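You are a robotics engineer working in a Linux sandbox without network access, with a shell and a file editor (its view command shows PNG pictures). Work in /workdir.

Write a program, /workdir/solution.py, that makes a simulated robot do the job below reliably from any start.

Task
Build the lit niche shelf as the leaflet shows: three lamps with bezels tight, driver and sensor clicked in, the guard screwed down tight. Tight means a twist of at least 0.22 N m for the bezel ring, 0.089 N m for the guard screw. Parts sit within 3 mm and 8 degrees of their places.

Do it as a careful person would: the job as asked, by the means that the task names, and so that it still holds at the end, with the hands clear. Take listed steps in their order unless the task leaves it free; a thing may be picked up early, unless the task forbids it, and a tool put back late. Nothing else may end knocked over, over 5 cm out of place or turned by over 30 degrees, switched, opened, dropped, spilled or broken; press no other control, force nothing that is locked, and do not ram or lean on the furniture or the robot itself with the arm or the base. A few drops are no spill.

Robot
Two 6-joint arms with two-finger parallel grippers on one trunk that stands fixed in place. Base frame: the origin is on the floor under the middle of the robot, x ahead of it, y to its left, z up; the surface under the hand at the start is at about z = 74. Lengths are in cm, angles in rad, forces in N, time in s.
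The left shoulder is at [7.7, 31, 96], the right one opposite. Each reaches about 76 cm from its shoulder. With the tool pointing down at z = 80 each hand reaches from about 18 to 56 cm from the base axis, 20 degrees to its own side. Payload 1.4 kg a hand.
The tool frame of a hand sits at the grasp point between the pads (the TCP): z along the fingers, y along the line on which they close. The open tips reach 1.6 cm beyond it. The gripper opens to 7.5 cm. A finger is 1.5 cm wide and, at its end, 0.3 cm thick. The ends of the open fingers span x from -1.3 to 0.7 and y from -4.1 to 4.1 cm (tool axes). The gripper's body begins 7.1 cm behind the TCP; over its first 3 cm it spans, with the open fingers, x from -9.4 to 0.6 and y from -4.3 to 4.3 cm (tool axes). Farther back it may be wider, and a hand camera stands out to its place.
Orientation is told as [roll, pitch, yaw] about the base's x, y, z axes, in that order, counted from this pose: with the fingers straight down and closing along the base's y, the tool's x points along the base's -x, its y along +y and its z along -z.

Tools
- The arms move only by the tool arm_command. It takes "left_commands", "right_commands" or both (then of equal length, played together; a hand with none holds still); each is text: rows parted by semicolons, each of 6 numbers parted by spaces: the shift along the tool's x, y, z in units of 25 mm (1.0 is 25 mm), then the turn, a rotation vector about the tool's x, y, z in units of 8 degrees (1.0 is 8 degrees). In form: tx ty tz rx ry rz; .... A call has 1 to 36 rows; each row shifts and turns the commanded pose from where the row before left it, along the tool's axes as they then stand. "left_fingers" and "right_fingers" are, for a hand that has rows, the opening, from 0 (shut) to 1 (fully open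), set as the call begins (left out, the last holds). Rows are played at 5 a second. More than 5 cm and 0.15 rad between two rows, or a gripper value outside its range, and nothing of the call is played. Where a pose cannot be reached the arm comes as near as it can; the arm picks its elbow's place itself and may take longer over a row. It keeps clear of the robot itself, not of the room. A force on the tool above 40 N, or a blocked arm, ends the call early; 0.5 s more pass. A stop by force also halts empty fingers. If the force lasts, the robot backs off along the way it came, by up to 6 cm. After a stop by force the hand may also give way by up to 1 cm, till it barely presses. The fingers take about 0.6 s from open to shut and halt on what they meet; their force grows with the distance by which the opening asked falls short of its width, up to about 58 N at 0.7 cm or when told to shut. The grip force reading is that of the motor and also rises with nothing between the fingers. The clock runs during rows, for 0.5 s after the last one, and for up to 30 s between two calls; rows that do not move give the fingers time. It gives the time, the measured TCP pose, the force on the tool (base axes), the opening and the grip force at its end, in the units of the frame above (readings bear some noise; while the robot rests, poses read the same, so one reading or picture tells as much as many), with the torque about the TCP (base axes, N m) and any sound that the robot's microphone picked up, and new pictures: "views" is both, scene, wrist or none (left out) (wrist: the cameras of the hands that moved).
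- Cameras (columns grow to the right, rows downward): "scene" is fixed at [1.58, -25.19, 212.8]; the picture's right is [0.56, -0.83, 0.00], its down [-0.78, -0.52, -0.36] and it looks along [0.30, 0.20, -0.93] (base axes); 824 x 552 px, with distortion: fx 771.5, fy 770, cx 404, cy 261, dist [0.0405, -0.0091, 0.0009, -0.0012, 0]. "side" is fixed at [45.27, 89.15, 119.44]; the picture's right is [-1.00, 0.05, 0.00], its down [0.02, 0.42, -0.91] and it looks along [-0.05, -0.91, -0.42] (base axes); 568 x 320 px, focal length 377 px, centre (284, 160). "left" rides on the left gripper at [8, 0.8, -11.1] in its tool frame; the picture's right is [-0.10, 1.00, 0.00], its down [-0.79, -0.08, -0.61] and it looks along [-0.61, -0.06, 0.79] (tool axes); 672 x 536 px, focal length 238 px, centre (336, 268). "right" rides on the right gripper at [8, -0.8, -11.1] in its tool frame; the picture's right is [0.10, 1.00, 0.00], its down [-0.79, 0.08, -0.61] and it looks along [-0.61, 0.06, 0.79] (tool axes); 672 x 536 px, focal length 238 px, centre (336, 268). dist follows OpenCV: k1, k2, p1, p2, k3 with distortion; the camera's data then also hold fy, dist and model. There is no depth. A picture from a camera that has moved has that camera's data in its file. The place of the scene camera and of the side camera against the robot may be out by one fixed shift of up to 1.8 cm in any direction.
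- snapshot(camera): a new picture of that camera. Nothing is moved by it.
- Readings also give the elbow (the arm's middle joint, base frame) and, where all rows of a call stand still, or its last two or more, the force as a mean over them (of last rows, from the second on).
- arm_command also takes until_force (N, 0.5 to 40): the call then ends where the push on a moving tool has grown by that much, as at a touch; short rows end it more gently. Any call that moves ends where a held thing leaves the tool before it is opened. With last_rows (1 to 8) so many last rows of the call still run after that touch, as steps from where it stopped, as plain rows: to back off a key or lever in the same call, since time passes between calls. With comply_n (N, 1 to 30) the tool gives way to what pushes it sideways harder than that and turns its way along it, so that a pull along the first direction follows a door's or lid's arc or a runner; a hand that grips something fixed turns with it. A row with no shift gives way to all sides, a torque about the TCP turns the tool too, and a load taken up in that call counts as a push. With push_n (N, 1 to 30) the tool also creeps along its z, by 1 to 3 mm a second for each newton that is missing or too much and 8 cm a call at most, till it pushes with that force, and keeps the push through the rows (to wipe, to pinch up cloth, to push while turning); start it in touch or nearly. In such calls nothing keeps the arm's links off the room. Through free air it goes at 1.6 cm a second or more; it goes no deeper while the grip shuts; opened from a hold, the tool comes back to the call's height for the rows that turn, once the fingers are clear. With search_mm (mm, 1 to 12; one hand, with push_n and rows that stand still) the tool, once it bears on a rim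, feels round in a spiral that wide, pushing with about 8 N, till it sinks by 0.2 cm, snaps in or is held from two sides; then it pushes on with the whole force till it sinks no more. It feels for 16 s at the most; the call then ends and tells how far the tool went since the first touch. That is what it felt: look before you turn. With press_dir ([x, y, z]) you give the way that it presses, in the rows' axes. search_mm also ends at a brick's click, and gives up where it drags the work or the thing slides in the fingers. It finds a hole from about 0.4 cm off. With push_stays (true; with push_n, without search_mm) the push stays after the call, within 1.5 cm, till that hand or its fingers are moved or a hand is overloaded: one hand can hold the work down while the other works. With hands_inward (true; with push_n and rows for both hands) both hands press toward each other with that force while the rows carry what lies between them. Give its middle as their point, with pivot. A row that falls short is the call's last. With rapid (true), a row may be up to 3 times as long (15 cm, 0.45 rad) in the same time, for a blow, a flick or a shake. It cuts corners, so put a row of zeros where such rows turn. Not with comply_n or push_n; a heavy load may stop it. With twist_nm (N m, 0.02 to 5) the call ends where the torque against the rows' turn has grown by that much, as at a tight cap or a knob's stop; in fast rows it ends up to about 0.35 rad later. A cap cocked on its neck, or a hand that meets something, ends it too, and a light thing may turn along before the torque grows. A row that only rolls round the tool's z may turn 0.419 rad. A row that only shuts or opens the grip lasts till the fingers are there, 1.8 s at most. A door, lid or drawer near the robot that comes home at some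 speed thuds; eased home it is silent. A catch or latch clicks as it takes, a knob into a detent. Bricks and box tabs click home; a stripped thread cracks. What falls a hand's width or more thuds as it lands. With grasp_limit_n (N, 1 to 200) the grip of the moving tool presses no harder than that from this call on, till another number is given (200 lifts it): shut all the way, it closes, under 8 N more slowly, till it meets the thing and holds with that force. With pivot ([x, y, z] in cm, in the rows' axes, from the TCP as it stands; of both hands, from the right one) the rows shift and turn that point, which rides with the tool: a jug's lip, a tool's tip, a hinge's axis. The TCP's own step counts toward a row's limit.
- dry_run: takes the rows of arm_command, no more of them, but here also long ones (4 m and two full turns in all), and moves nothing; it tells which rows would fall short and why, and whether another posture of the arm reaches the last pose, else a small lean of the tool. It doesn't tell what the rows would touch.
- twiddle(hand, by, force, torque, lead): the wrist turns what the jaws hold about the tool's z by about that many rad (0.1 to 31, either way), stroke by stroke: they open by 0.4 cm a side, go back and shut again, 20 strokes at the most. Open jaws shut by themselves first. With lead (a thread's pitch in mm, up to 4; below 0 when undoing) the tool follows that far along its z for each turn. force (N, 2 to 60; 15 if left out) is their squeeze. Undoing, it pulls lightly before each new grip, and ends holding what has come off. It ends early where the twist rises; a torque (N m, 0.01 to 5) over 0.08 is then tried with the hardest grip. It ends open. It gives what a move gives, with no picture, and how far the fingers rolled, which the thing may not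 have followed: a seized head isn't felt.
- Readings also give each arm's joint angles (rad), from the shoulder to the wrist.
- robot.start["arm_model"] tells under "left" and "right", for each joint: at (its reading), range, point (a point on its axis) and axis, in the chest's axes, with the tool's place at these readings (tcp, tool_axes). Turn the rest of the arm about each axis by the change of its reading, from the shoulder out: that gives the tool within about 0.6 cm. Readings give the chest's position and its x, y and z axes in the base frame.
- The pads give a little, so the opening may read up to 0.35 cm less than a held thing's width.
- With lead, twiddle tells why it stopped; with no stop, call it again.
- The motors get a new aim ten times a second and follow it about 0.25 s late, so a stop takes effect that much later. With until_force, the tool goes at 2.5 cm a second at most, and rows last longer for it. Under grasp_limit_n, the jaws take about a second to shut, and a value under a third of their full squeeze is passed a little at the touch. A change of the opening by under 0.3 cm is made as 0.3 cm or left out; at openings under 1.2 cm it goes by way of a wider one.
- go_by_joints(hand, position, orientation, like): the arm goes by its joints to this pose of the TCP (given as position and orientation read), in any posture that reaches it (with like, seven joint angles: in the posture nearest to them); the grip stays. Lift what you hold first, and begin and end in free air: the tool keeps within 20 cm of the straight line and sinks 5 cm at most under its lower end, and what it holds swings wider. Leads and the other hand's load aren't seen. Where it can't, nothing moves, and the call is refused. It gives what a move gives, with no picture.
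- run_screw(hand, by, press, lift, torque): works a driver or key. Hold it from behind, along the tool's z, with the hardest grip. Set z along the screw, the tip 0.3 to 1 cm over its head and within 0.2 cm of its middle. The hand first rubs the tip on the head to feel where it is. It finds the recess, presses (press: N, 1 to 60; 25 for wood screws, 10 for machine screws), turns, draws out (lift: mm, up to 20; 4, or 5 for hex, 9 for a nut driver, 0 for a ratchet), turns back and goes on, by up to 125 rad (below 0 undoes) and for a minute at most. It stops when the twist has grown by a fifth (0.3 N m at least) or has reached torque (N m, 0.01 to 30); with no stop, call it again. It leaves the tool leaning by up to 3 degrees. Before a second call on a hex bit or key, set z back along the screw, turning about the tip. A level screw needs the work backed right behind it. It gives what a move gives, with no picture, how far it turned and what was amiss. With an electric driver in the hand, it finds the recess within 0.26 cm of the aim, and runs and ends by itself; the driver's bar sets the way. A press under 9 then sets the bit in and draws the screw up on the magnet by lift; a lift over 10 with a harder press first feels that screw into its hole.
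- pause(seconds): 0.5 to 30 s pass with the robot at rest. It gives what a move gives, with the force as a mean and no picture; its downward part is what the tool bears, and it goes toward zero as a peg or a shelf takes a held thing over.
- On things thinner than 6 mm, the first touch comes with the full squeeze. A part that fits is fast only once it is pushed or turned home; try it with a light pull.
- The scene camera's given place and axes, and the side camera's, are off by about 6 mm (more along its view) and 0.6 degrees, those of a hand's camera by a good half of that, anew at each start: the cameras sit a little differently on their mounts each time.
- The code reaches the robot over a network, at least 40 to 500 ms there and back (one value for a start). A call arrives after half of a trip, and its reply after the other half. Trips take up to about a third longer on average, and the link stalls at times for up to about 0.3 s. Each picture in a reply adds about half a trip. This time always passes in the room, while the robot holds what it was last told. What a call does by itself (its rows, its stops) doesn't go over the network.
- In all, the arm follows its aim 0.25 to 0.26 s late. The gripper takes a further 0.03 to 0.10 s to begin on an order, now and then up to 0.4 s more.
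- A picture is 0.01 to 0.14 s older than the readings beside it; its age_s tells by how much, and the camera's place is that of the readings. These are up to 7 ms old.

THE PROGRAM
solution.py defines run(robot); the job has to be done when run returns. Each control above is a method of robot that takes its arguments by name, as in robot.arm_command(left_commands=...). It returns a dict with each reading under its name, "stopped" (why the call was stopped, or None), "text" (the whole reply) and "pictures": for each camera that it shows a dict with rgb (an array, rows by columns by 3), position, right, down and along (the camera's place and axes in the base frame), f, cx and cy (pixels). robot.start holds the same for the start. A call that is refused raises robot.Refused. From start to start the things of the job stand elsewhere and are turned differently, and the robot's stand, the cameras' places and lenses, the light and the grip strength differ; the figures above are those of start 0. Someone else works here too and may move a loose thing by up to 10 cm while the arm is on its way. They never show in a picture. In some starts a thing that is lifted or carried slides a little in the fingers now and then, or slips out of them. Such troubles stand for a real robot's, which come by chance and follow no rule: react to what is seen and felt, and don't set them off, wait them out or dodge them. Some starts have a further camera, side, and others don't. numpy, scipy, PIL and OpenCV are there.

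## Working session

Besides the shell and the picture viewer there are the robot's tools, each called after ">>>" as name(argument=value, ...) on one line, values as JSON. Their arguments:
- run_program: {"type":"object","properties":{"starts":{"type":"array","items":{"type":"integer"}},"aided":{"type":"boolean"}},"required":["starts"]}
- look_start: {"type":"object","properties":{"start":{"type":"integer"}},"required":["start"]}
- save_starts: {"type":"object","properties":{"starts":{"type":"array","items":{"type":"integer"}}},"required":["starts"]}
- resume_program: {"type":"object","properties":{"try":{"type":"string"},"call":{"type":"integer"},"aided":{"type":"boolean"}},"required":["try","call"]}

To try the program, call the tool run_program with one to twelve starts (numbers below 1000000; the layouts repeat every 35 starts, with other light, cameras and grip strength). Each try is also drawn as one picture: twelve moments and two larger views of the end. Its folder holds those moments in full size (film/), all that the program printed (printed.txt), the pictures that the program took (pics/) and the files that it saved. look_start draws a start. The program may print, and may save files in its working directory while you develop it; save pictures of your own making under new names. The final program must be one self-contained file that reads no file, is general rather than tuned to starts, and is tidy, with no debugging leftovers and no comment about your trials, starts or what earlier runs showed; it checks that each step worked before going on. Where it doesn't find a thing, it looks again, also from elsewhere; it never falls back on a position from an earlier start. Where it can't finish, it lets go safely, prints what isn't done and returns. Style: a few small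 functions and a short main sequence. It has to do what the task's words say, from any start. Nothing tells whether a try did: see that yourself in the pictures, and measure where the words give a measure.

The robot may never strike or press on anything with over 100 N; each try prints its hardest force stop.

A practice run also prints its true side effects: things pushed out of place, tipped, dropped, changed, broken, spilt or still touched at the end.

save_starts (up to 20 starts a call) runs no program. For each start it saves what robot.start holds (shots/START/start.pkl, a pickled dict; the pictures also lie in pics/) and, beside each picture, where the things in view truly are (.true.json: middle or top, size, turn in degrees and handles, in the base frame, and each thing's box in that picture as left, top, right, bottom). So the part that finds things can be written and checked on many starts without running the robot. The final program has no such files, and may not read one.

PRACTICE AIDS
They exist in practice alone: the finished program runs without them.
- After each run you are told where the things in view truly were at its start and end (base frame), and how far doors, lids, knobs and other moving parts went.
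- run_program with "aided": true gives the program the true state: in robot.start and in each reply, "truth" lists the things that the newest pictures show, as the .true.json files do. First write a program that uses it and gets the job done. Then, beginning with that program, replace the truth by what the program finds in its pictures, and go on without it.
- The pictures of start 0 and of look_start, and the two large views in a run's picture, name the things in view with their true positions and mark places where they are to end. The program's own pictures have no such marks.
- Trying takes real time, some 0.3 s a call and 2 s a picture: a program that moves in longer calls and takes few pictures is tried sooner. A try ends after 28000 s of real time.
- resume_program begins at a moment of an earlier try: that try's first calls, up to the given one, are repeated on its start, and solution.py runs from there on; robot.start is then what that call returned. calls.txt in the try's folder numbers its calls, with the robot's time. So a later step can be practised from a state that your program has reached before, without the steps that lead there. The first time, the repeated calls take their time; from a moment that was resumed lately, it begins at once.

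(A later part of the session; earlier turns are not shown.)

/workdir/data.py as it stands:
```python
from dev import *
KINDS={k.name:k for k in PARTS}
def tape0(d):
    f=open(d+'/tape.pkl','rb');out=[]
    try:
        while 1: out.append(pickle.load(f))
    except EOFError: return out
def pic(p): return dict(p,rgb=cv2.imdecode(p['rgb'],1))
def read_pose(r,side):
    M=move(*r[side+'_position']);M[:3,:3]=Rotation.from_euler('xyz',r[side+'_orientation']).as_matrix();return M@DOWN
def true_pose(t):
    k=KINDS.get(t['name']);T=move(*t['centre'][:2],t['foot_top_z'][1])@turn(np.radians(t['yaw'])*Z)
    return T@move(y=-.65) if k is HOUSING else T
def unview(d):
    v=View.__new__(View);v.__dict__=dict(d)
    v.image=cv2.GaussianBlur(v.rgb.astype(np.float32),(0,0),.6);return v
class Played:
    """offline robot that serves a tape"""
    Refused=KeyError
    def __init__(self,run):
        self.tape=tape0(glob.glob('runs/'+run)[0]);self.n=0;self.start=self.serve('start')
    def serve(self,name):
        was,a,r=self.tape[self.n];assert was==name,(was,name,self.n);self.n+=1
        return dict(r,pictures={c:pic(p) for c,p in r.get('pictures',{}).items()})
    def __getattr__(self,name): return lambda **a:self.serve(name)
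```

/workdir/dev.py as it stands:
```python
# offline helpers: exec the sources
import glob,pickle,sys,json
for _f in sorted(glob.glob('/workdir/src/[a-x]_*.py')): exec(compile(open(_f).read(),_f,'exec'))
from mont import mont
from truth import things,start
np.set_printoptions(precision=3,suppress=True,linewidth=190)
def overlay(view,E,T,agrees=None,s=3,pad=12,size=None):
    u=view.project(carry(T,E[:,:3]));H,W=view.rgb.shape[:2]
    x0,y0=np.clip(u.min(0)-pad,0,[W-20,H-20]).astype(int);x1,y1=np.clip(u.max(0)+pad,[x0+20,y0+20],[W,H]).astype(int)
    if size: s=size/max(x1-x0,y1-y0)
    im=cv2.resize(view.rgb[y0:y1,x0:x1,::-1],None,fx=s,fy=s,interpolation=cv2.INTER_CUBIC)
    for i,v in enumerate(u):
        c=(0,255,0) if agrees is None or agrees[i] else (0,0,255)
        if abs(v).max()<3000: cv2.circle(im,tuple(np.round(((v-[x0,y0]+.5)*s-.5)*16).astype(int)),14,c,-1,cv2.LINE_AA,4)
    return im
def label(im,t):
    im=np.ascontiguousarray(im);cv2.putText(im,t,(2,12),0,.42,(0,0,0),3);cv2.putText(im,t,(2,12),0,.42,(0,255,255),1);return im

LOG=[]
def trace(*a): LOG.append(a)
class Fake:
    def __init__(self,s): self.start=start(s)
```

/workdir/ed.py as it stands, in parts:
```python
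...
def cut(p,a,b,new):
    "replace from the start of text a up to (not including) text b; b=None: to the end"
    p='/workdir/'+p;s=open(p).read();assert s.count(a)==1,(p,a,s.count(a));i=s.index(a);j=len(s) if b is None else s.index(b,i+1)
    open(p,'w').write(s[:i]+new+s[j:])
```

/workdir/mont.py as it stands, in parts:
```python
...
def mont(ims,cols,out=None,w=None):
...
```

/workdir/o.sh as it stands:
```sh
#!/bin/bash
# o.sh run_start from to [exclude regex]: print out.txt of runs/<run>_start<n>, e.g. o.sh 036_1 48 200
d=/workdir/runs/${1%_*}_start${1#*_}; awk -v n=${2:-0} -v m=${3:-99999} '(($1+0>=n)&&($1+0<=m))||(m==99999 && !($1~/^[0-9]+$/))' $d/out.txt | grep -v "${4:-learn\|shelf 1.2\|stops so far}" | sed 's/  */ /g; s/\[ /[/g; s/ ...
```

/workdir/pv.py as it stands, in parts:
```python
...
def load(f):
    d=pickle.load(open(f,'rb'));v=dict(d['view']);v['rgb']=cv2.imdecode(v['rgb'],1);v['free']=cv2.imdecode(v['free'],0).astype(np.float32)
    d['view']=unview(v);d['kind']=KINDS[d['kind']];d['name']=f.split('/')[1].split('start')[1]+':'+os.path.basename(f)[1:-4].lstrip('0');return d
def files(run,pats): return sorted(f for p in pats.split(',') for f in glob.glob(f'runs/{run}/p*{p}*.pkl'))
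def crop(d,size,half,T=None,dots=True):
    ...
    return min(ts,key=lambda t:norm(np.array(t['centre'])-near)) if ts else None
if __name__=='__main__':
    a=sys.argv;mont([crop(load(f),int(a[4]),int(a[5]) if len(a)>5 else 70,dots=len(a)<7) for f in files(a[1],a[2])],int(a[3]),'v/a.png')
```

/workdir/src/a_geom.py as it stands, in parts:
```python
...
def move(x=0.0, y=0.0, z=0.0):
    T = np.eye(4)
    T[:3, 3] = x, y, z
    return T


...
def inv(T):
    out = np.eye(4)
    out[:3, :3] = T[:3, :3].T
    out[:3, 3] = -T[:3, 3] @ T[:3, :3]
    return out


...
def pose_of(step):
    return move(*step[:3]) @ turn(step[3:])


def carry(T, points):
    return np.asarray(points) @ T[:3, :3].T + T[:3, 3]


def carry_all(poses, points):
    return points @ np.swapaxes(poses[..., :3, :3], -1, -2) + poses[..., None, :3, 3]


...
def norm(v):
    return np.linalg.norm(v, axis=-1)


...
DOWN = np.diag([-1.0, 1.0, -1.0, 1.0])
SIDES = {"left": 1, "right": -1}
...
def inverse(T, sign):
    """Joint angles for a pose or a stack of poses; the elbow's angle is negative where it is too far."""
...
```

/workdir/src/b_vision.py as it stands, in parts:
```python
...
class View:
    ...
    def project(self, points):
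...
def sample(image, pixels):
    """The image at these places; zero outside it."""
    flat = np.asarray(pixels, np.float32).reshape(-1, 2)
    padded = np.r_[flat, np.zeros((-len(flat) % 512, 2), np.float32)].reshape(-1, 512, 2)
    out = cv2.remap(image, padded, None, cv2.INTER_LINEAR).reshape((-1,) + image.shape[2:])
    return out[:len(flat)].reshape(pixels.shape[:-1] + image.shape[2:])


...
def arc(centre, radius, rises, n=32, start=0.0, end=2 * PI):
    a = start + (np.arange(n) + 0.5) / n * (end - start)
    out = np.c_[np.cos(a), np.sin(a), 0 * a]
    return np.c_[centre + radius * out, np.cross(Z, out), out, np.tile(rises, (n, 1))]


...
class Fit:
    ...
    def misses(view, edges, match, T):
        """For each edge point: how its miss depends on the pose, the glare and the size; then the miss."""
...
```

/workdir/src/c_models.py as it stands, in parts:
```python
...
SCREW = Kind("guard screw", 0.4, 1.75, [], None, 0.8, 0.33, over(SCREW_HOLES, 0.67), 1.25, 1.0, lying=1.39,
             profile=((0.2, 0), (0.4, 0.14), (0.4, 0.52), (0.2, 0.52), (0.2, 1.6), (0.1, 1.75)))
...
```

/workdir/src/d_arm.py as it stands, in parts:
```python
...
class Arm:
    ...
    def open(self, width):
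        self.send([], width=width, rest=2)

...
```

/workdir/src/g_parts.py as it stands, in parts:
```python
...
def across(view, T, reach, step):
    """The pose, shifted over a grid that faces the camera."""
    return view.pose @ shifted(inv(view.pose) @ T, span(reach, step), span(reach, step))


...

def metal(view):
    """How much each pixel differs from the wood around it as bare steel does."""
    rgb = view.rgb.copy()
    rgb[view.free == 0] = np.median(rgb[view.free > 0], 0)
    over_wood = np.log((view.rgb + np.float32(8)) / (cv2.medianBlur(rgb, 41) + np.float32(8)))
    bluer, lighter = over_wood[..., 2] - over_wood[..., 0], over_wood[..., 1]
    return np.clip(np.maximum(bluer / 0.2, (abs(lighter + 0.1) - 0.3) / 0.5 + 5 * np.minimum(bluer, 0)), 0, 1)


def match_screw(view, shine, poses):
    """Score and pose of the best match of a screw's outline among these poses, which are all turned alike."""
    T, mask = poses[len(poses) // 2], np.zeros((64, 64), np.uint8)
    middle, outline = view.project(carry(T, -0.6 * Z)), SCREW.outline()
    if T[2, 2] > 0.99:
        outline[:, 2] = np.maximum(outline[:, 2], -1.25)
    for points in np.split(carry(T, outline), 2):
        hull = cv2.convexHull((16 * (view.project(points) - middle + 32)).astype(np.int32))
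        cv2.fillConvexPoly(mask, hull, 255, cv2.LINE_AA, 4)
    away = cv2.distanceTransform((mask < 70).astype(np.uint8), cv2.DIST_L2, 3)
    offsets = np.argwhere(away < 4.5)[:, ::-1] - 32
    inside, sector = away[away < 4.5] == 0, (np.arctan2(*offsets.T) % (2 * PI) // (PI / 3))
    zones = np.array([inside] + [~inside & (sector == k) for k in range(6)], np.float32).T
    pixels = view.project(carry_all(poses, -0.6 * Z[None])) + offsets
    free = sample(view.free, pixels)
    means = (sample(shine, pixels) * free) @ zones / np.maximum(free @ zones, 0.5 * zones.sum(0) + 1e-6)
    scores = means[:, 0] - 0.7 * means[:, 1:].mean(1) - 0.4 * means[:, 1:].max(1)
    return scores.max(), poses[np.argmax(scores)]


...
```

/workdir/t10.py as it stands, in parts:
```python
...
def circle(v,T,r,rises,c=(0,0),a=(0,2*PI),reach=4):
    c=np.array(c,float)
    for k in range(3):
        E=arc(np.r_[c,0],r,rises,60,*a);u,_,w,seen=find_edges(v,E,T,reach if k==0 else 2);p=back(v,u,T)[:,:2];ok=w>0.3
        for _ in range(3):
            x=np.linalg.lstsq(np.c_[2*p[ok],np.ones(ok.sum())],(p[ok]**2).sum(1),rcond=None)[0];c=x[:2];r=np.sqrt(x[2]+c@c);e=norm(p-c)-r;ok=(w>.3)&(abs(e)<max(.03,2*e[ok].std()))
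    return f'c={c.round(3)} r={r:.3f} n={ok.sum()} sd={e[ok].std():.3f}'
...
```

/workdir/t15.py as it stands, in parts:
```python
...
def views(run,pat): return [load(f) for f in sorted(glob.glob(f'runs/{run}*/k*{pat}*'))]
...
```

```bash
cd /workdir && grep -n "held thing left" runs/0{16,17,18,19}_start16/out.txt runs/03[68]_start*/out.txt | grep -v TROUBLE | cut -c1-150; for s in 0 1 4 8 9; do echo "036_$s:"; grep -B12 "!.*held thing left" runs/036_start$s/out.txt | grep "plan\|shut\|=====\|held thing\|load\|off seat" | sed 's/  */ /g' | cut -c1-110; done; python3 - <<'E'
from data import *
for run,n in (('039_start7',74),('039_start20',60),('039_start28',193),('039_start5',388)):
    t=tape0('runs/'+run)
    for k in (n-1,n,n+1):
        name,a,r=t[k]; side='right'
        print(run,k,name,r['time_s'],np.array(r[side+'_position']),r[side+'_width'],r[side+'_grasp_force'],r[side+'_contact_force'],len(a.get('right_commands','').split(';')),[l for l in r['text'].split('\n') if 'heard' in l])
E
```

```text
runs/016_start16/out.txt:86:   ! 406.6 right ['stopped in row 17 (right hand): the held thing left the tool; the commanded pose is now the measured on
runs/017_start16/out.txt:54:  94    ! 123.9 right ['stopped in row 2 (right hand): the held thing left the tool; the commanded pose is now the measure
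runs/018_start16/out.txt:54:  94    ! 127.3 right ['stopped in row 2 (right hand): the held thing left the tool; the commanded pose is now the measure
runs/019_start16/out.txt:46:  68    ! 103.3 right ['stopped in row 3 (right hand): the held thing left the tool; the commanded pose is now the measure
runs/036_start0/out.txt:253: 262    ! 766.5 right ['stopped in row 12 (right hand): the held thing left the tool; the commanded pose is now the measur
runs/036_start1/out.txt:288: 275    ! 828.9 left ['stopped in row 27 (left hand): the held thing left the tool; the commanded pose is now the measured
runs/036_start1/out.txt:462: 480    ! 1390.0 left ['stopped in row 13 (left hand): the held thing left the tool; the commanded pose is now the measure
runs/036_start4/out.txt:306: 286    ! 903.7 left ['stopped in row 17 (left hand): the held thing left the tool; the commanded pose is now the measured
runs/036_start8/out.txt:237: 281    ! 754.0 left ['stopped in row 16 (left hand): the held thing left the tool; the commanded pose is now the measured
runs/036_start9/out.txt:192: 198    ! 556.6 right ['stopped in row 4 (right hand): the held thing left the tool; the commanded pose is now the measure
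runs/036_start9/out.txt:239: 254    ! 761.8 left ['stopped in row 12 (left hand): the held thing left the tool; the commanded pose is now the measured
runs/038_start4/out.txt:306: 286    ! 903.7 left ['stopped in row 17 (left hand): the held thing left the tool; the commanded pose is now the measured
036_0:
 262 ! 766.5 right ['stopped in row 12 (right hand): the held thing left the tool; the commanded pose is now t
036_1:
 275 ! 828.9 left ['stopped in row 27 (left hand): the held thing left the tool; the commanded pose is now the
 472 shut 0.76 36.2
 480 ! 1390.0 left ['stopped in row 13 (left hand): the held thing left the tool; the commanded pose is now th
036_4:
 286 ! 903.7 left ['stopped in row 17 (left hand): the held thing left the tool; the commanded pose is now the
036_8:
 281 ! 754.0 left ['stopped in row 16 (left hand): the held thing left the tool; the commanded pose is now the
036_9:
 183 ===== bezel ring 0 at 516
 188 plan bezel ring [ 36.07 -12.06 76.9 ] tilt 0.0 right direct 0.1 best 0.1 take 0.0 hand tilt 0.0 None
 196 shut 5.65 28.8
 198 ! 556.6 right ['stopped in row 4 (right hand): the held thing left the tool; the commanded pose is now th
 254 ! 761.8 left ['stopped in row 12 (left hand): the held thing left the tool; the commanded pose is now the
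039_start7 73 arm_command 203.9 [ 43.28 -17.82  80.37] 3.55 31.2 [-3.6, -0.9, -1.3] 3 []
039_start7 74 arm_command 206.3 [ 43.03 -17.27  85.63] 0.0 37.7 [-3.6, -1.9, 0.1] 36 []
039_start7 75 arm_command 207.6 [ 42.98 -17.2   85.63] 1.5 0.0 [-0.4, -0.9, -0.4] 2 []
039_start20 59 arm_command 163.9 [48.28 10.38 77.46] 4.67 39.8 [-6.2, -7.2, -0.3] 2 []
039_start20 60 arm_command 167.6 [50.13 11.6  85.37] 0.0 0.0 [-1.5, -0.3, -0.9] 8 []
039_start20 61 arm_command 168.8 [50.16 11.63 85.38] 1.48 0.0 [-0.3, 0.4, 0.6] 2 []
039_start28 192 arm_command 499.7 [ 54.59 -40.89  75.77] 0.8 45.0 [2.5, -1.0, 0.8] 2 []
039_start28 193 arm_command 501.8 [ 54.52 -40.86  77.31] 0.03 0.1 [1.8, -0.8, -1.3] 3 []
039_start28 194 arm_command 503.1 [ 54.51 -40.88  77.29] 1.53 0.0 [0.0, 0.0, -0.4] 2 []
039_start5 387 arm_command 1046.0 [33.43  6.7  79.02] 0.74 22.7 [0.8, 0.9, 1.4] 4 []
039_start5 388 arm_command 1046.9 [33.42  6.72 78.99] 0.0 0.0 [0.6, 1.6, -0.3] 2 []
039_start5 389 arm_command 1048.2 [33.41  6.68 79.01] 1.5 0.1 [0.3, -0.1, 0.1] 2 []
```

```bash
cd /workdir && cat > t54.py <<'E'
from pv import *
import re
# first examine picture before each distinct 'high' attempt: picture + metal map
ims=[];seen=[]
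for f in files('039_start*','high_screw'):
    run=f.split('/')[1];n=int(os.path.basename(f)[1:5])
    ex=[g for g in files(run,'examine_screw') if int(os.path.basename(g)[1:5])<n][-1]
    d=load(ex);p=d['pose'][:3,3]
    if any(r==run and norm(p-q)<2.5 for r,q in seen): continue
    seen.append((run,p))
    d['name']=d['name'].split('_')[0]
    ims.append(crop(d,120,40,dots=False))
    v=d['view'];m=metal(v);v.rgb=np.dstack([(m*255).astype(np.uint8)]*3);d['name']=''
    ims.append(crop(d,120,40,dots=False))
mont(ims,12,'v/a.png')
E
rm -f v/a.png; python3 t54.py
```

```text
(no output)
```

View /workdir/v/a.png

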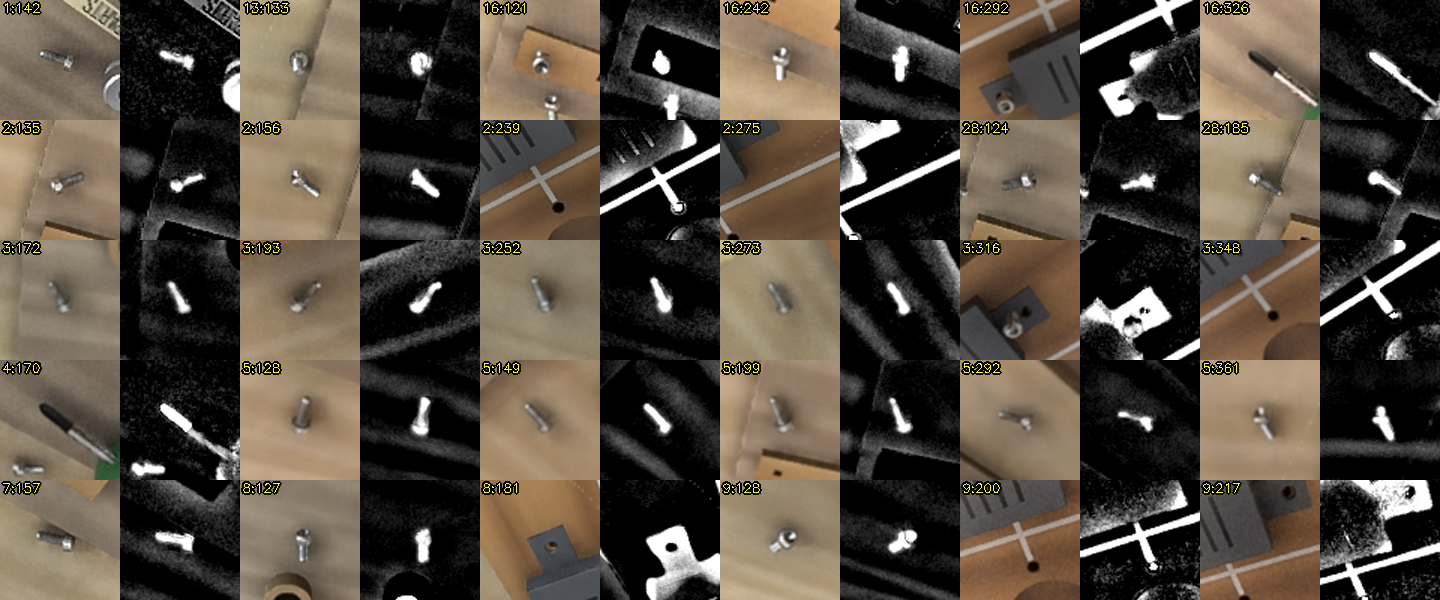

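```bash
cd /workdir && cat > t55.py <<'E'
from pv import *
ims=[]
for s in (2,3,5,9,16,28):
    run=f'039_start{s}';t=tape0('runs/'+run)
    calls=[int(l.split()[0]) for l in open(f'runs/{run}/out.txt') if '===== fasten' in l][1:]
    for c in calls:
        k=next(k for k in range(c+1,len(t)) if t[k][2].get('pictures'))
        p=list(t[k][2]['pictures'].values())[0];im=cv2.imdecode(p['rgb'],1)[:,:,::-1]
        ims.append(label(cv2.resize(im[170:290,280:400],None,fx=2,fy=2,interpolation=cv2.INTER_CUBIC),f'{s}:{k}'))
mont(ims,6,'v/a.png')
E
rm -f v/a.png; python3 t55.py; ./o.sh 039_16 143 206 'learn\|shelf 1.2\|stops so far\|rehearse' | head -40; ./o.sh 039_4 62 77
```

```text
 150 stroke 0.0 0.78 36.3 [-0.3 0.4 2.] [0.06, 0.05, 0.01]
 151 end 1.4 0.78 36.1 [1.6 -0.7 1.4] [0.02, -0.03, 0.08]
 154 stroke 1.4 0.78 42.2 [-0.5 2.6 1.8] [0.0, 0.02, -0.03]
 155 end 1.4 0.78 42.5 [5.2 -0.2 1.7] [0.14, 0.07, 0.06]
 158 stroke 2.9 0.78 41.9 [1.1 3. 2.] [-0.02, 0.06, 0.03]
 159 end 1.4 0.78 41.7 [6.8 -0.3 1.7] [0.09, 0.04, 0.05]
 162 stroke 4.3 0.78 42.5 [0.7 2.9 2.1] [-0.02, 0.02, 0.0]
 163 end 1.4 0.78 42.6 [6.9 -0.4 2.] [0.06, 0.11, 0.05]
 165 stroke 5.7 0.78 36.1 [0.3 1.6 1.9] [-0.01, -0.02, 0.0]
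 166 end 1.4 0.78 36.8 [5.9 -1.1 2.1] [0.04, 0.06, -0.02]
 169 stroke 7.2 0.78 42.1 [0.5 1.7 2.1] [0.06, 0.08, -0.02]
 170 end 1.4 0.78 42.3 [4.7 -0.7 1.6] [-0.02, -0.06, 0.04]
 173 stroke 8.6 0.78 42.3 [0. 2. 1.9] [0.02, 0.01, 0.01]
 174 end 1.4 0.78 42.5 [4.7 -1. 1.7] [0.06, -0.07, 0.06]
 177 stroke 10.0 0.78 41.6 [-0.7 1.7 2.1] [0.06, 0.07, -0.02]
 178 end 1.4 0.78 42.0 [4.2 -1. 1.9] [0.08, 0.04, 0.06]
 181 stroke 11.4 0.78 42.1 [-0.2 1.4 1.8] [0.05, 0.04, -0.04]
 182 end 1.4 0.78 41.6 [3.4 -1.1 1.7] [0.04, 0.01, 0.05]
 185 stroke 12.9 0.78 41.8 [-1. 1. 1.8] [0.07, 0.02, -0.03]
 186 end 1.4 0.78 42.3 [3.3 -0.9 1.7] [0.09, 0.13, 0.04]
 188 stroke 14.3 0.78 36.4 [-1.2 1.3 2.3] [0.01, 0.02, -0.01]
 189 end 1.4 0.78 36.7 [3.1 -0.9 1.8] [0.05, -0.04, 0.06]
 191 stroke 15.7 0.78 36.5 [-1.5 1.1 2.] [0.02, -0.02, -0.01]
 192 end 1.4 0.82 37.1 [2.2 -1. 1.9] [0.0, 0.04, 0.01]
 195 stroke 17.2 0.78 41.9 [-1.7 0.6 2.2] [0.02, -0.02, -0.05]
 196 end 1.4 0.78 42.1 [2.1 -1.2 1.7] [-0.01, 0.0, 0.01]
 199 stroke 18.6 0.78 41.9 [-1.7 -1.9 1.9] [0.0, 0.03, 0.01]
 200 end 1.4 0.78 42.5 [-0.8 -1.6 1.8] [0.07, 0.0, 0.1]
 203 stroke 20.0 0.78 42.4 [-2.1 -1.7 2.] [0.01, 0.02, -0.04]
 204 end 1.4 0.78 42.1 [-1.3 -1.6 1.6] [0.03, 0.09, 0.08]
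 206 TROUBLE the left arm was stopped: stopped in row 2 (left hand): the force on the tool passed its limit at 40 N (the readings are from after the stop); the commanded 
 76 TROUBLE the right arm was stopped: stopped in row 10 (right hand): the arm was blocked; the commanded pose is now the measured one
```

View /workdir/v/a.png

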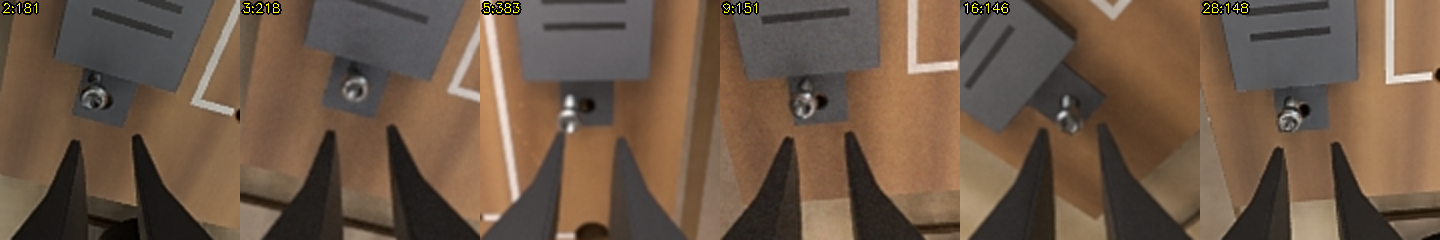

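```bash
cd /workdir && ./o.sh 039_4 48 95 'learn\|stops so far\|rehearse\|track' ; ./o.sh 039_4 196 200;  python3 - <<'E'
from data import *
np.set_printoptions(precision=2,suppress=True,linewidth=200)
t=tape0('runs/039_start4')
for k in (75,76,198,199,295,296):
    name,a,r=t[k]; side='right'
    print(k,name,r['time_s'],np.array(r[side+'_position']),np.array(r[side+'_orientation']),r[side+'_contact_force'],np.array(r[side+'_joint angles']),len(a.get('right_commands','').split(';')))
E
python3 sv.py 039_4:199 2>&1 | tail -1; cat sv.py
```

```text
 52 examine plug-in driver right [45.4 -16.6 76.5] 0.67 [0.5 -2.8 -0.1] tilt 0.0
 54 examine plug-in driver right [44.7 -23. 76.5] 0.22 [0.6 -2.1 -1.1] tilt 0.0
 56 examine plug-in driver right [45.7 -10.1 76.5] 0.31 [1. -1.8 2.3] tilt 0.0
 76 TROUBLE the right arm was stopped: stopped in row 10 (right hand): the arm was blocked; the commanded pose is now the measured one
 81 scene shelf 0.8195121951219512
 84 examine plug-in driver right [45.9 -19.5 76.5] 0.9 [0.1 -0.4 -0.2] tilt 0.0
 84 plan plug-in driver [46. -19.9 77.9] tilt 0.0 right direct 0.8 best 0.8 take 0.4 hand tilt 6.0 None
 89 lowered [1. -0.2 2.1 0.2 -0.2 -0.1]
 91 shut 3.53 31.0
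 95 load False 0.89 58 [-1.4 0.1 -0.7 -0.2 0.6 0.]
 95 shelf 1.2 215 0.93
 196 examine guard screw left [42.2 53.5 74.5] 0.27 [-0.6 -1.4 0.7] tilt 80.0
 199 TROUBLE the right arm was stopped: stopped in row 25 (right hand): the arm was blocked; the commanded pose is now the measured one
75 arm_command 226.8 [ 56.54 -39.46  87.43] [-0.04 -0.21 -0.12] [-2.0, 0.6, -1.0] [-0.17  1.13  0.    0.5   1.3   1.6  -0.05] 1
76 arm_command 233.9 [ 35.19 -39.33  88.9 ] [-0.02  0.07 -0.26] [-5.9, 2.0, -0.6] [-0.29  0.41  0.    1.7   1.09  1.59 -0.04] 10
198 go_by_joints 564.3 [ 22.46 -47.54  92.39] [-0.01  0.12 -0.71] [0.1, -0.1, -0.8] [-0.79  0.19  0.    1.87  1.2   1.59 -0.08] 1
199 arm_command 571.0 [ 62.19 -19.07  76.8 ] [-0.13 -0.4  -0.08] [9.6, 1.9, -1.8] [0.24 1.38 0.   0.45 0.98 1.81 0.3 ] 25
295 arm_command 843.6 [ 61.5  -33.05  81.18] [-0.09 -0.36 -0.36] [-10.7, 0.2, -0.5] [-0.02  1.24  0.    0.54  1.05  1.77  0.32] 1
296 arm_command 851.5 [ 21.48 -46.53  90.67] [-0.02  0.16 -0.71] [-1.6, 1.8, -2.2] [-0.78  0.19  0.    1.95  1.16  1.6  -0.07] 23
IndexError: list index out of range
# sv.py run call,call.. : whole kept pictures with shelf edges
from pv import *
ims=[]
for spec in sys.argv[1:]:
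    run,calls=spec.split(':');r,s=run.split('_')
    for c in calls.split(','):
        d=load(glob.glob(f'runs/{r}_start{s}/p{int(c):04d}_*')[0]);v=d['view']
        im=v.rgb[...,::-1].copy();im[v.free==0]//=2
        for u in v.project(carry(d['shelf'],SHELF_EDGES[:,:3])):
            if abs(u).max()<2000: cv2.circle(im,tuple(u.round().astype(int).tolist()),1,(0,255,0),-1)
        ims.append(label(cv2.resize(im[:460],None,fx=.75,fy=.75,interpolation=cv2.INTER_AREA),d['name']))
mont(ims,3,'v/a.png')
```

```bash
cd /workdir && cat > t56.py <<'E'
from data import *
np.set_printoptions(precision=2,suppress=True,linewidth=200)
t=tape0('runs/039_start4');side='right'
for k in (76,199,296):
    name,a,r=t[k];T=read_pose(t[k-1][2],side)
    print(k,t[k-1][2]['time_s'],r['time_s'],{x:y for x,y in a.items() if 'commands' not in x});print([l for l in r['text'].split('\n') if not l.startswith(('left_','right_','chest','stops so'))])
    print(' from',T[:3,3],inverse(T,-1))
    rows=a[side+'_commands'].split(';')
    for i,row in enumerate(rows):
        T=T@pose_of(np.array(row.split(),float)*np.repeat([2.5,np.radians(8)],3))
        if i%4==0 or i>=len(rows)-3: print('  ',i+1,T[:3,3],inverse(T,-1))
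    T=read_pose(r,side);print(' end',T[:3,3],inverse(T,-1))
E
python3 t56.py; cat runs/039_start4/printed.txt | cut -c1-300 | head -20
```

```text
76 226.8 233.9 {'right_fingers': 1.0}
['time_s: 233.9', "right joints allow a turn about the tool's z of: [2.094, -2.094]", 'stopped in row 10 (right hand): the arm was blocked; the commanded pose is now the measured one']
 from [ 56.54 -39.46  87.43] [-0.17  1.13  0.5   1.3   1.6  -0.05]
   1 [ 56.51 -39.46  87.17] [-0.17  1.16  0.46  1.33  1.6  -0.05]
   5 [ 46.4  -40.33  88.2 ] [-0.23  0.76  1.16  1.19  1.6  -0.05]
   8 [ 37.87 -39.72  88.56] [-0.28  0.54  1.54  1.16  1.59 -0.04]
   9 [ 34.91 -39.26  88.59] [-0.29  0.47  1.66  1.15  1.59 -0.03]
   10 [ 34.91 -39.26  88.59] [-0.29  0.47  1.66  1.15  1.59 -0.03]
 end [ 35.19 -39.33  88.9 ] [-0.29  0.42  1.7   1.1   1.59 -0.04]
199 564.3 571.0 {'right_fingers': 1.0}
['time_s: 571.0', "right joints allow a turn about the tool's z of: [1.745, -2.443]", 'stopped in row 25 (right hand): the arm was blocked; the commanded pose is now the measured one']
 from [ 22.46 -47.54  92.39] [-0.79  0.19  1.87  1.2   1.59 -0.08]
   1 [ 22.56 -47.43  92.19] [-0.78  0.19  1.88  1.2   1.59 -0.08]
   5 [ 30.86 -48.55  91.13] [-0.6   0.37  1.67  1.14  1.64 -0.02]
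   9 [ 39.83 -46.86  89.66] [-0.42  0.55  1.45  1.08  1.68  0.05]
   13 [ 48.55 -42.16  87.84] [-0.23  0.73  1.22  1.03  1.72  0.12]
   17 [ 56.05 -34.6   85.74] [-0.05  0.92  0.97  0.99  1.76  0.19]
   21 [ 61.45 -24.6   83.44] [0.14 1.14 0.67 0.97 1.8  0.26]
   23 [ 63.13 -18.9   82.25] [0.24 1.28 0.44 1.01 1.81 0.3 ]
   24 [ 63.13 -18.9   82.25] [0.24 1.28 0.44 1.01 1.81 0.3 ]
   25 [ 63.48 -18.79  78.99] [0.24 1.32 0.5  0.92 1.81 0.3 ]
 end [ 62.19 -19.07  76.8 ] [0.24 1.38 0.45 0.97 1.81 0.3 ]
296 843.6 851.5 {}
['time_s: 851.5', "right joints allow a turn about the tool's z of: [2.269, -2.094]", 'stopped in row 23 (right hand): the arm was blocked; the commanded pose is now the measured one']
 from [ 61.5  -33.05  81.18] [-0.02  1.24  0.53  1.05  1.77  0.32]
   1 [ 62.13 -32.98  83.56] [-0.02  1.24  0.46  1.1   1.77  0.32]
   5 [ 57.48 -38.87  85.44] [-0.14  1.02  0.8   1.04  1.75  0.26]
   9 [ 49.88 -44.87  87.63] [-0.29  0.8   1.11  1.04  1.71  0.18]
   13 [ 41.36 -48.46  89.4 ] [-0.45  0.6   1.38  1.06  1.67  0.09]
   17 [ 32.67 -49.53  90.65] [-0.6   0.41  1.62  1.09  1.63  0.01]
   21 [ 24.51 -48.21  91.36] [-0.75  0.22  1.86  1.13  1.59 -0.07]
   22 [ 22.63 -47.54  91.43] [-0.79  0.17  1.92  1.14  1.58 -0.08]
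   23 [ 22.63 -47.54  91.43] [-0.79  0.17  1.92  1.14  1.58 -0.08]
 end [ 21.48 -46.53  90.67] [-0.78  0.19  1.95  1.16  1.6  -0.07]
```

```bash
cd /workdir && cat > t57.py <<'E'
from data import *
np.set_printoptions(precision=3,suppress=True,linewidth=200)
def errs(run):
    t=tape0(run);cmd={s:read_pose(t[0][2],s) for s in SIDES};out=[]
    for k,(name,a,r) in enumerate(t[1:],1):
        if name=='go_by_joints':
            M=move(*a['position']);M[:3,:3]=Rotation.from_euler('xyz',a['orientation']).as_matrix();cmd[a['hand']]=M@DOWN
        if name!='arm_command': continue
        for s in SIDES:
            if s+'_commands' in a:
                rows=a[s+'_commands'].split(';')
                for row in rows: cmd[s]=cmd[s]@pose_of(np.array(row.split(),float)*np.repeat([2.5,np.radians(8)],3))
                T=read_pose(r,s);out.append((k,s,len(rows),r['time_s']-t[k-1][2].get('time_s',0),norm((T-cmd[s])[:3,3]),inverse(T,SIDES[s])-inverse(cmd[s],SIDES[s]),r['stopped']))
                if r['stopped']: cmd[s]=T
    return out
if __name__=='__main__':
  for s in (1,2,3,4,5,9,16):
    o=errs(f'runs/039_start{s}')
    for side in SIDES:
        e=np.array([x[4] for x in o if x[1]==side]);q=np.array([x[5] for x in o if x[1]==side]);ex=np.array([x[3]-.2*x[2] for x in o if x[1]==side and x[3]<60])
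        print(s,side,np.percentile(e,[50,90,99]),np.percentile(abs(q),90,axis=0),np.percentile(ex,[50,90,99]))
  for x in errs('runs/039_start4'):
    if x[1]=='right' and (x[3]-.2*x[2]>2.8 and x[3]<60): print(x[0],x[2],round(x[3],1),round(x[4],2),x[5],(x[6] or '')[:30])
E
python3 t57.py | head -50
```

```text
1 left [0.247 0.579 5.325] [0.004 0.013 0.015 0.009 0.006 0.006] [0.9  2.25 2.84]
1 right [0.155 0.271 0.465] [0.004 0.009 0.007 0.006 0.005 0.006] [1.  2.5 3.7]
2 left [0.235 0.951 3.229] [0.004 0.023 0.014 0.011 0.005 0.006] [0.6   1.74  3.356]
2 right [0.221 0.429 3.007] [0.004 0.01  0.009 0.008 0.008 0.006] [0.7   1.47  2.957]
3 left [0.231 0.446 3.635] [0.004 0.012 0.013 0.01  0.006 0.005] [0.8   2.    3.657]
3 right [0.237 0.41  2.008] [0.004 0.01  0.009 0.008 0.006 0.006] [0.9   1.8   3.223]
4 left [0.255 0.461 4.117] [0.006 0.02  0.023 0.019 0.005 0.006] [1.    2.7   4.301]
4 right [0.334 1.195 2.115] [0.003 0.031 0.044 0.029 0.005 0.007] [1.    2.62  4.524]
5 left [0.408 4.489 5.75 ] [0.008 0.051 0.025 0.049 0.095 0.007] [0.7   1.4   2.376]
5 right [0.297 2.598 3.436] [0.021 0.033 0.03  0.019 0.047 0.009] [0.7   1.5   3.468]
9 left [0.231 0.476 2.924] [0.004 0.013 0.011 0.012 0.005 0.007] [1.  2.4 4.3]
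9 right [0.241 0.595 5.322] [0.003 0.014 0.021 0.011 0.006 0.006] [1.  1.8 2.8]
16 left [0.312 0.786 2.966] [0.006 0.02  0.009 0.012 0.011 0.012] [0.8   1.35  2.585]
16 right [0.24  0.416 0.936] [0.005 0.011 0.013 0.01  0.007 0.007] [0.8   1.57  2.971]
72 9 6.2 1.01 [ 0.     0.019 -0.007  0.024  0.001 -0.002] 
74 12 7.0 0.13 [-0.001  0.023 -0.044  0.024  0.001  0.001] 
76 10 7.1 0.38 [ 0.003 -0.044  0.037 -0.046  0.001 -0.002] stopped in row 10 (right hand)
127 17 6.8 0.23 [ 0.004 -0.006  0.007 -0.005 -0.002  0.001] 
169 11 5.1 1.24 [ 0.004 -0.026  0.019 -0.029  0.003  0.003] 
171 11 5.2 0.44 [ 0.002 -0.021  0.03  -0.032  0.006  0.005] 
225 12 5.3 0.36 [ 0.001 -0.024  0.048 -0.018 -0.002  0.001] 
231 11 5.8 0.26 [ 0.004 -0.034  0.062 -0.051  0.006  0.009] 
264 25 8.4 0.23 [ 0.    -0.01   0.017 -0.002  0.002 -0.005] 
296 23 7.9 1.6 [ 0.005 -0.     0.05  -0.007  0.002  0.005] stopped in row 23 (right hand)
327 25 8.9 0.89 [-0.001 -0.038  0.043 -0.026 -0.006 -0.007] 
```

```bash
cd /workdir && rm -rf src_039 && cp -r src src_039
python3 - <<'E'
from ed import sub,cut
# ---- vision of screws
cut('src/g_parts.py','def metal(view):','def match_screw','''def metal(view, point):
    """How much each pixel differs from the wood around it as bare steel does, in spots as small as a screw at this point."""
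    rgb = view.rgb.copy()
    rgb[view.free == 0] = np.median(rgb[view.free > 0], 0)
    over_wood = np.log((view.rgb + np.float32(8)) / (cv2.medianBlur(rgb, 41) + np.float32(8)))
    bluer, lighter = over_wood[..., 2] - over_wood[..., 0], over_wood[..., 1]
    shine = np.clip(np.maximum(bluer / 0.2, (abs(lighter + 0.1) - 0.3) / 0.5 + 5 * np.minimum(bluer, 0)), 0, 1)
    solid = cv2.GaussianBlur(shine, (0, 0), 1) * view.free > 0.62
    _, spots, boxes, _ = cv2.connectedComponentsWithStats(solid.astype(np.uint8))
    large = norm(boxes[:, 2:4]) > 3.8 * view.focal[0] / carry(inv(view.pose), point)[2]
    return shine * (cv2.dilate((large[spots] & solid).astype(np.uint8), np.ones((5, 5))) == 0)


def match_head(view, poses):
    """Score and pose of the best match of a screw's head, which is bright when seen from straight above."""
    pixels = view.project(carry_all(poses, np.vstack([arc(-0.1 * Z, r, Z, 16)[:, :3] for r in (0.32, 0.52)])))
    ring, around = np.split(np.log(sample(view.image, pixels)[..., 1:].mean(-1) + 15), 2, -1)
    scores = np.sort(np.clip(ring - around, -1, 1), -1)[:, :12].mean(-1)
    return scores.max(), poses[np.argmax(scores)]


''')
E
cat ed.py; cat > t58.py <<'E'
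from pv import *
ims=[]
for f in files('039_start*','sight_screw,check_screw')+files('039_start[238]','examine_screw')[::9]:
    d=load(f);v=d['view'];T=d['pose']
    if 'examine' in f: T=move(*T[:3,3])
    s,T=match_head(v,across(v,T,1.0,.03));d['pose']=T;d['name']=d['name'].split('_')[0]+' %.2f'%s
    im=crop(d,110,25,dots=False);u=v.project(carry(T,-SCREW.height/3*Z)).astype(int)
    c=(v.project(carry(T,-.1*Z))-u+25.5)*110/50;cv2.circle(im,tuple(c.astype(int).tolist()),2,(0,0,255),-1)
    if d['name'].startswith('5:') and 240<int(d['name'][2:5])<345 and len(ims)%3: ims.append(None);continue
    ims.append(im)
mont([i for i in ims if i is not None],13,'v/a.png')
E
cat dev.py; rm -f v/a.png; python3 t58.py
```

```text
def sub(p,a,b):
    p='/workdir/'+p;s=open(p).read();assert s.count(a)==1,(p,a,s.count(a));open(p,'w').write(s.replace(a,b))
def cut(p,a,b,new):
    "replace from the start of text a up to (not including) text b; b=None: to the end"
    p='/workdir/'+p;s=open(p).read();assert s.count(a)==1,(p,a,s.count(a));i=s.index(a);j=len(s) if b is None else s.index(b,i+1)
    open(p,'w').write(s[:i]+new+s[j:])
# offline helpers: exec the sources
import glob,pickle,sys,json
for _f in sorted(glob.glob('/workdir/src/[a-x]_*.py')): exec(compile(open(_f).read(),_f,'exec'))
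from mont import mont
from truth import things,start
np.set_printoptions(precision=3,suppress=True,linewidth=190)
def overlay(view,E,T,agrees=None,s=3,pad=12,size=None):
    u=view.project(carry(T,E[:,:3]));H,W=view.rgb.shape[:2]
    x0,y0=np.clip(u.min(0)-pad,0,[W-20,H-20]).astype(int);x1,y1=np.clip(u.max(0)+pad,[x0+20,y0+20],[W,H]).astype(int)
    if size: s=size/max(x1-x0,y1-y0)
    im=cv2.resize(view.rgb[y0:y1,x0:x1,::-1],None,fx=s,fy=s,interpolation=cv2.INTER_CUBIC)
    for i,v in enumerate(u):
        c=(0,255,0) if agrees is None or agrees[i] else (0,0,255)
        if abs(v).max()<3000: cv2.circle(im,tuple(np.round(((v-[x0,y0]+.5)*s-.5)*16).astype(int)),14,c,-1,cv2.LINE_AA,4)
    return im
def label(im,t):
    im=np.ascontiguousarray(im);cv2.putText(im,t,(2,12),0,.42,(0,0,0),3);cv2.putText(im,t,(2,12),0,.42,(0,255,255),1);return im

LOG=[]
def trace(*a): LOG.append(a)
class Fake:
    def __init__(self,s): self.start=start(s)
```

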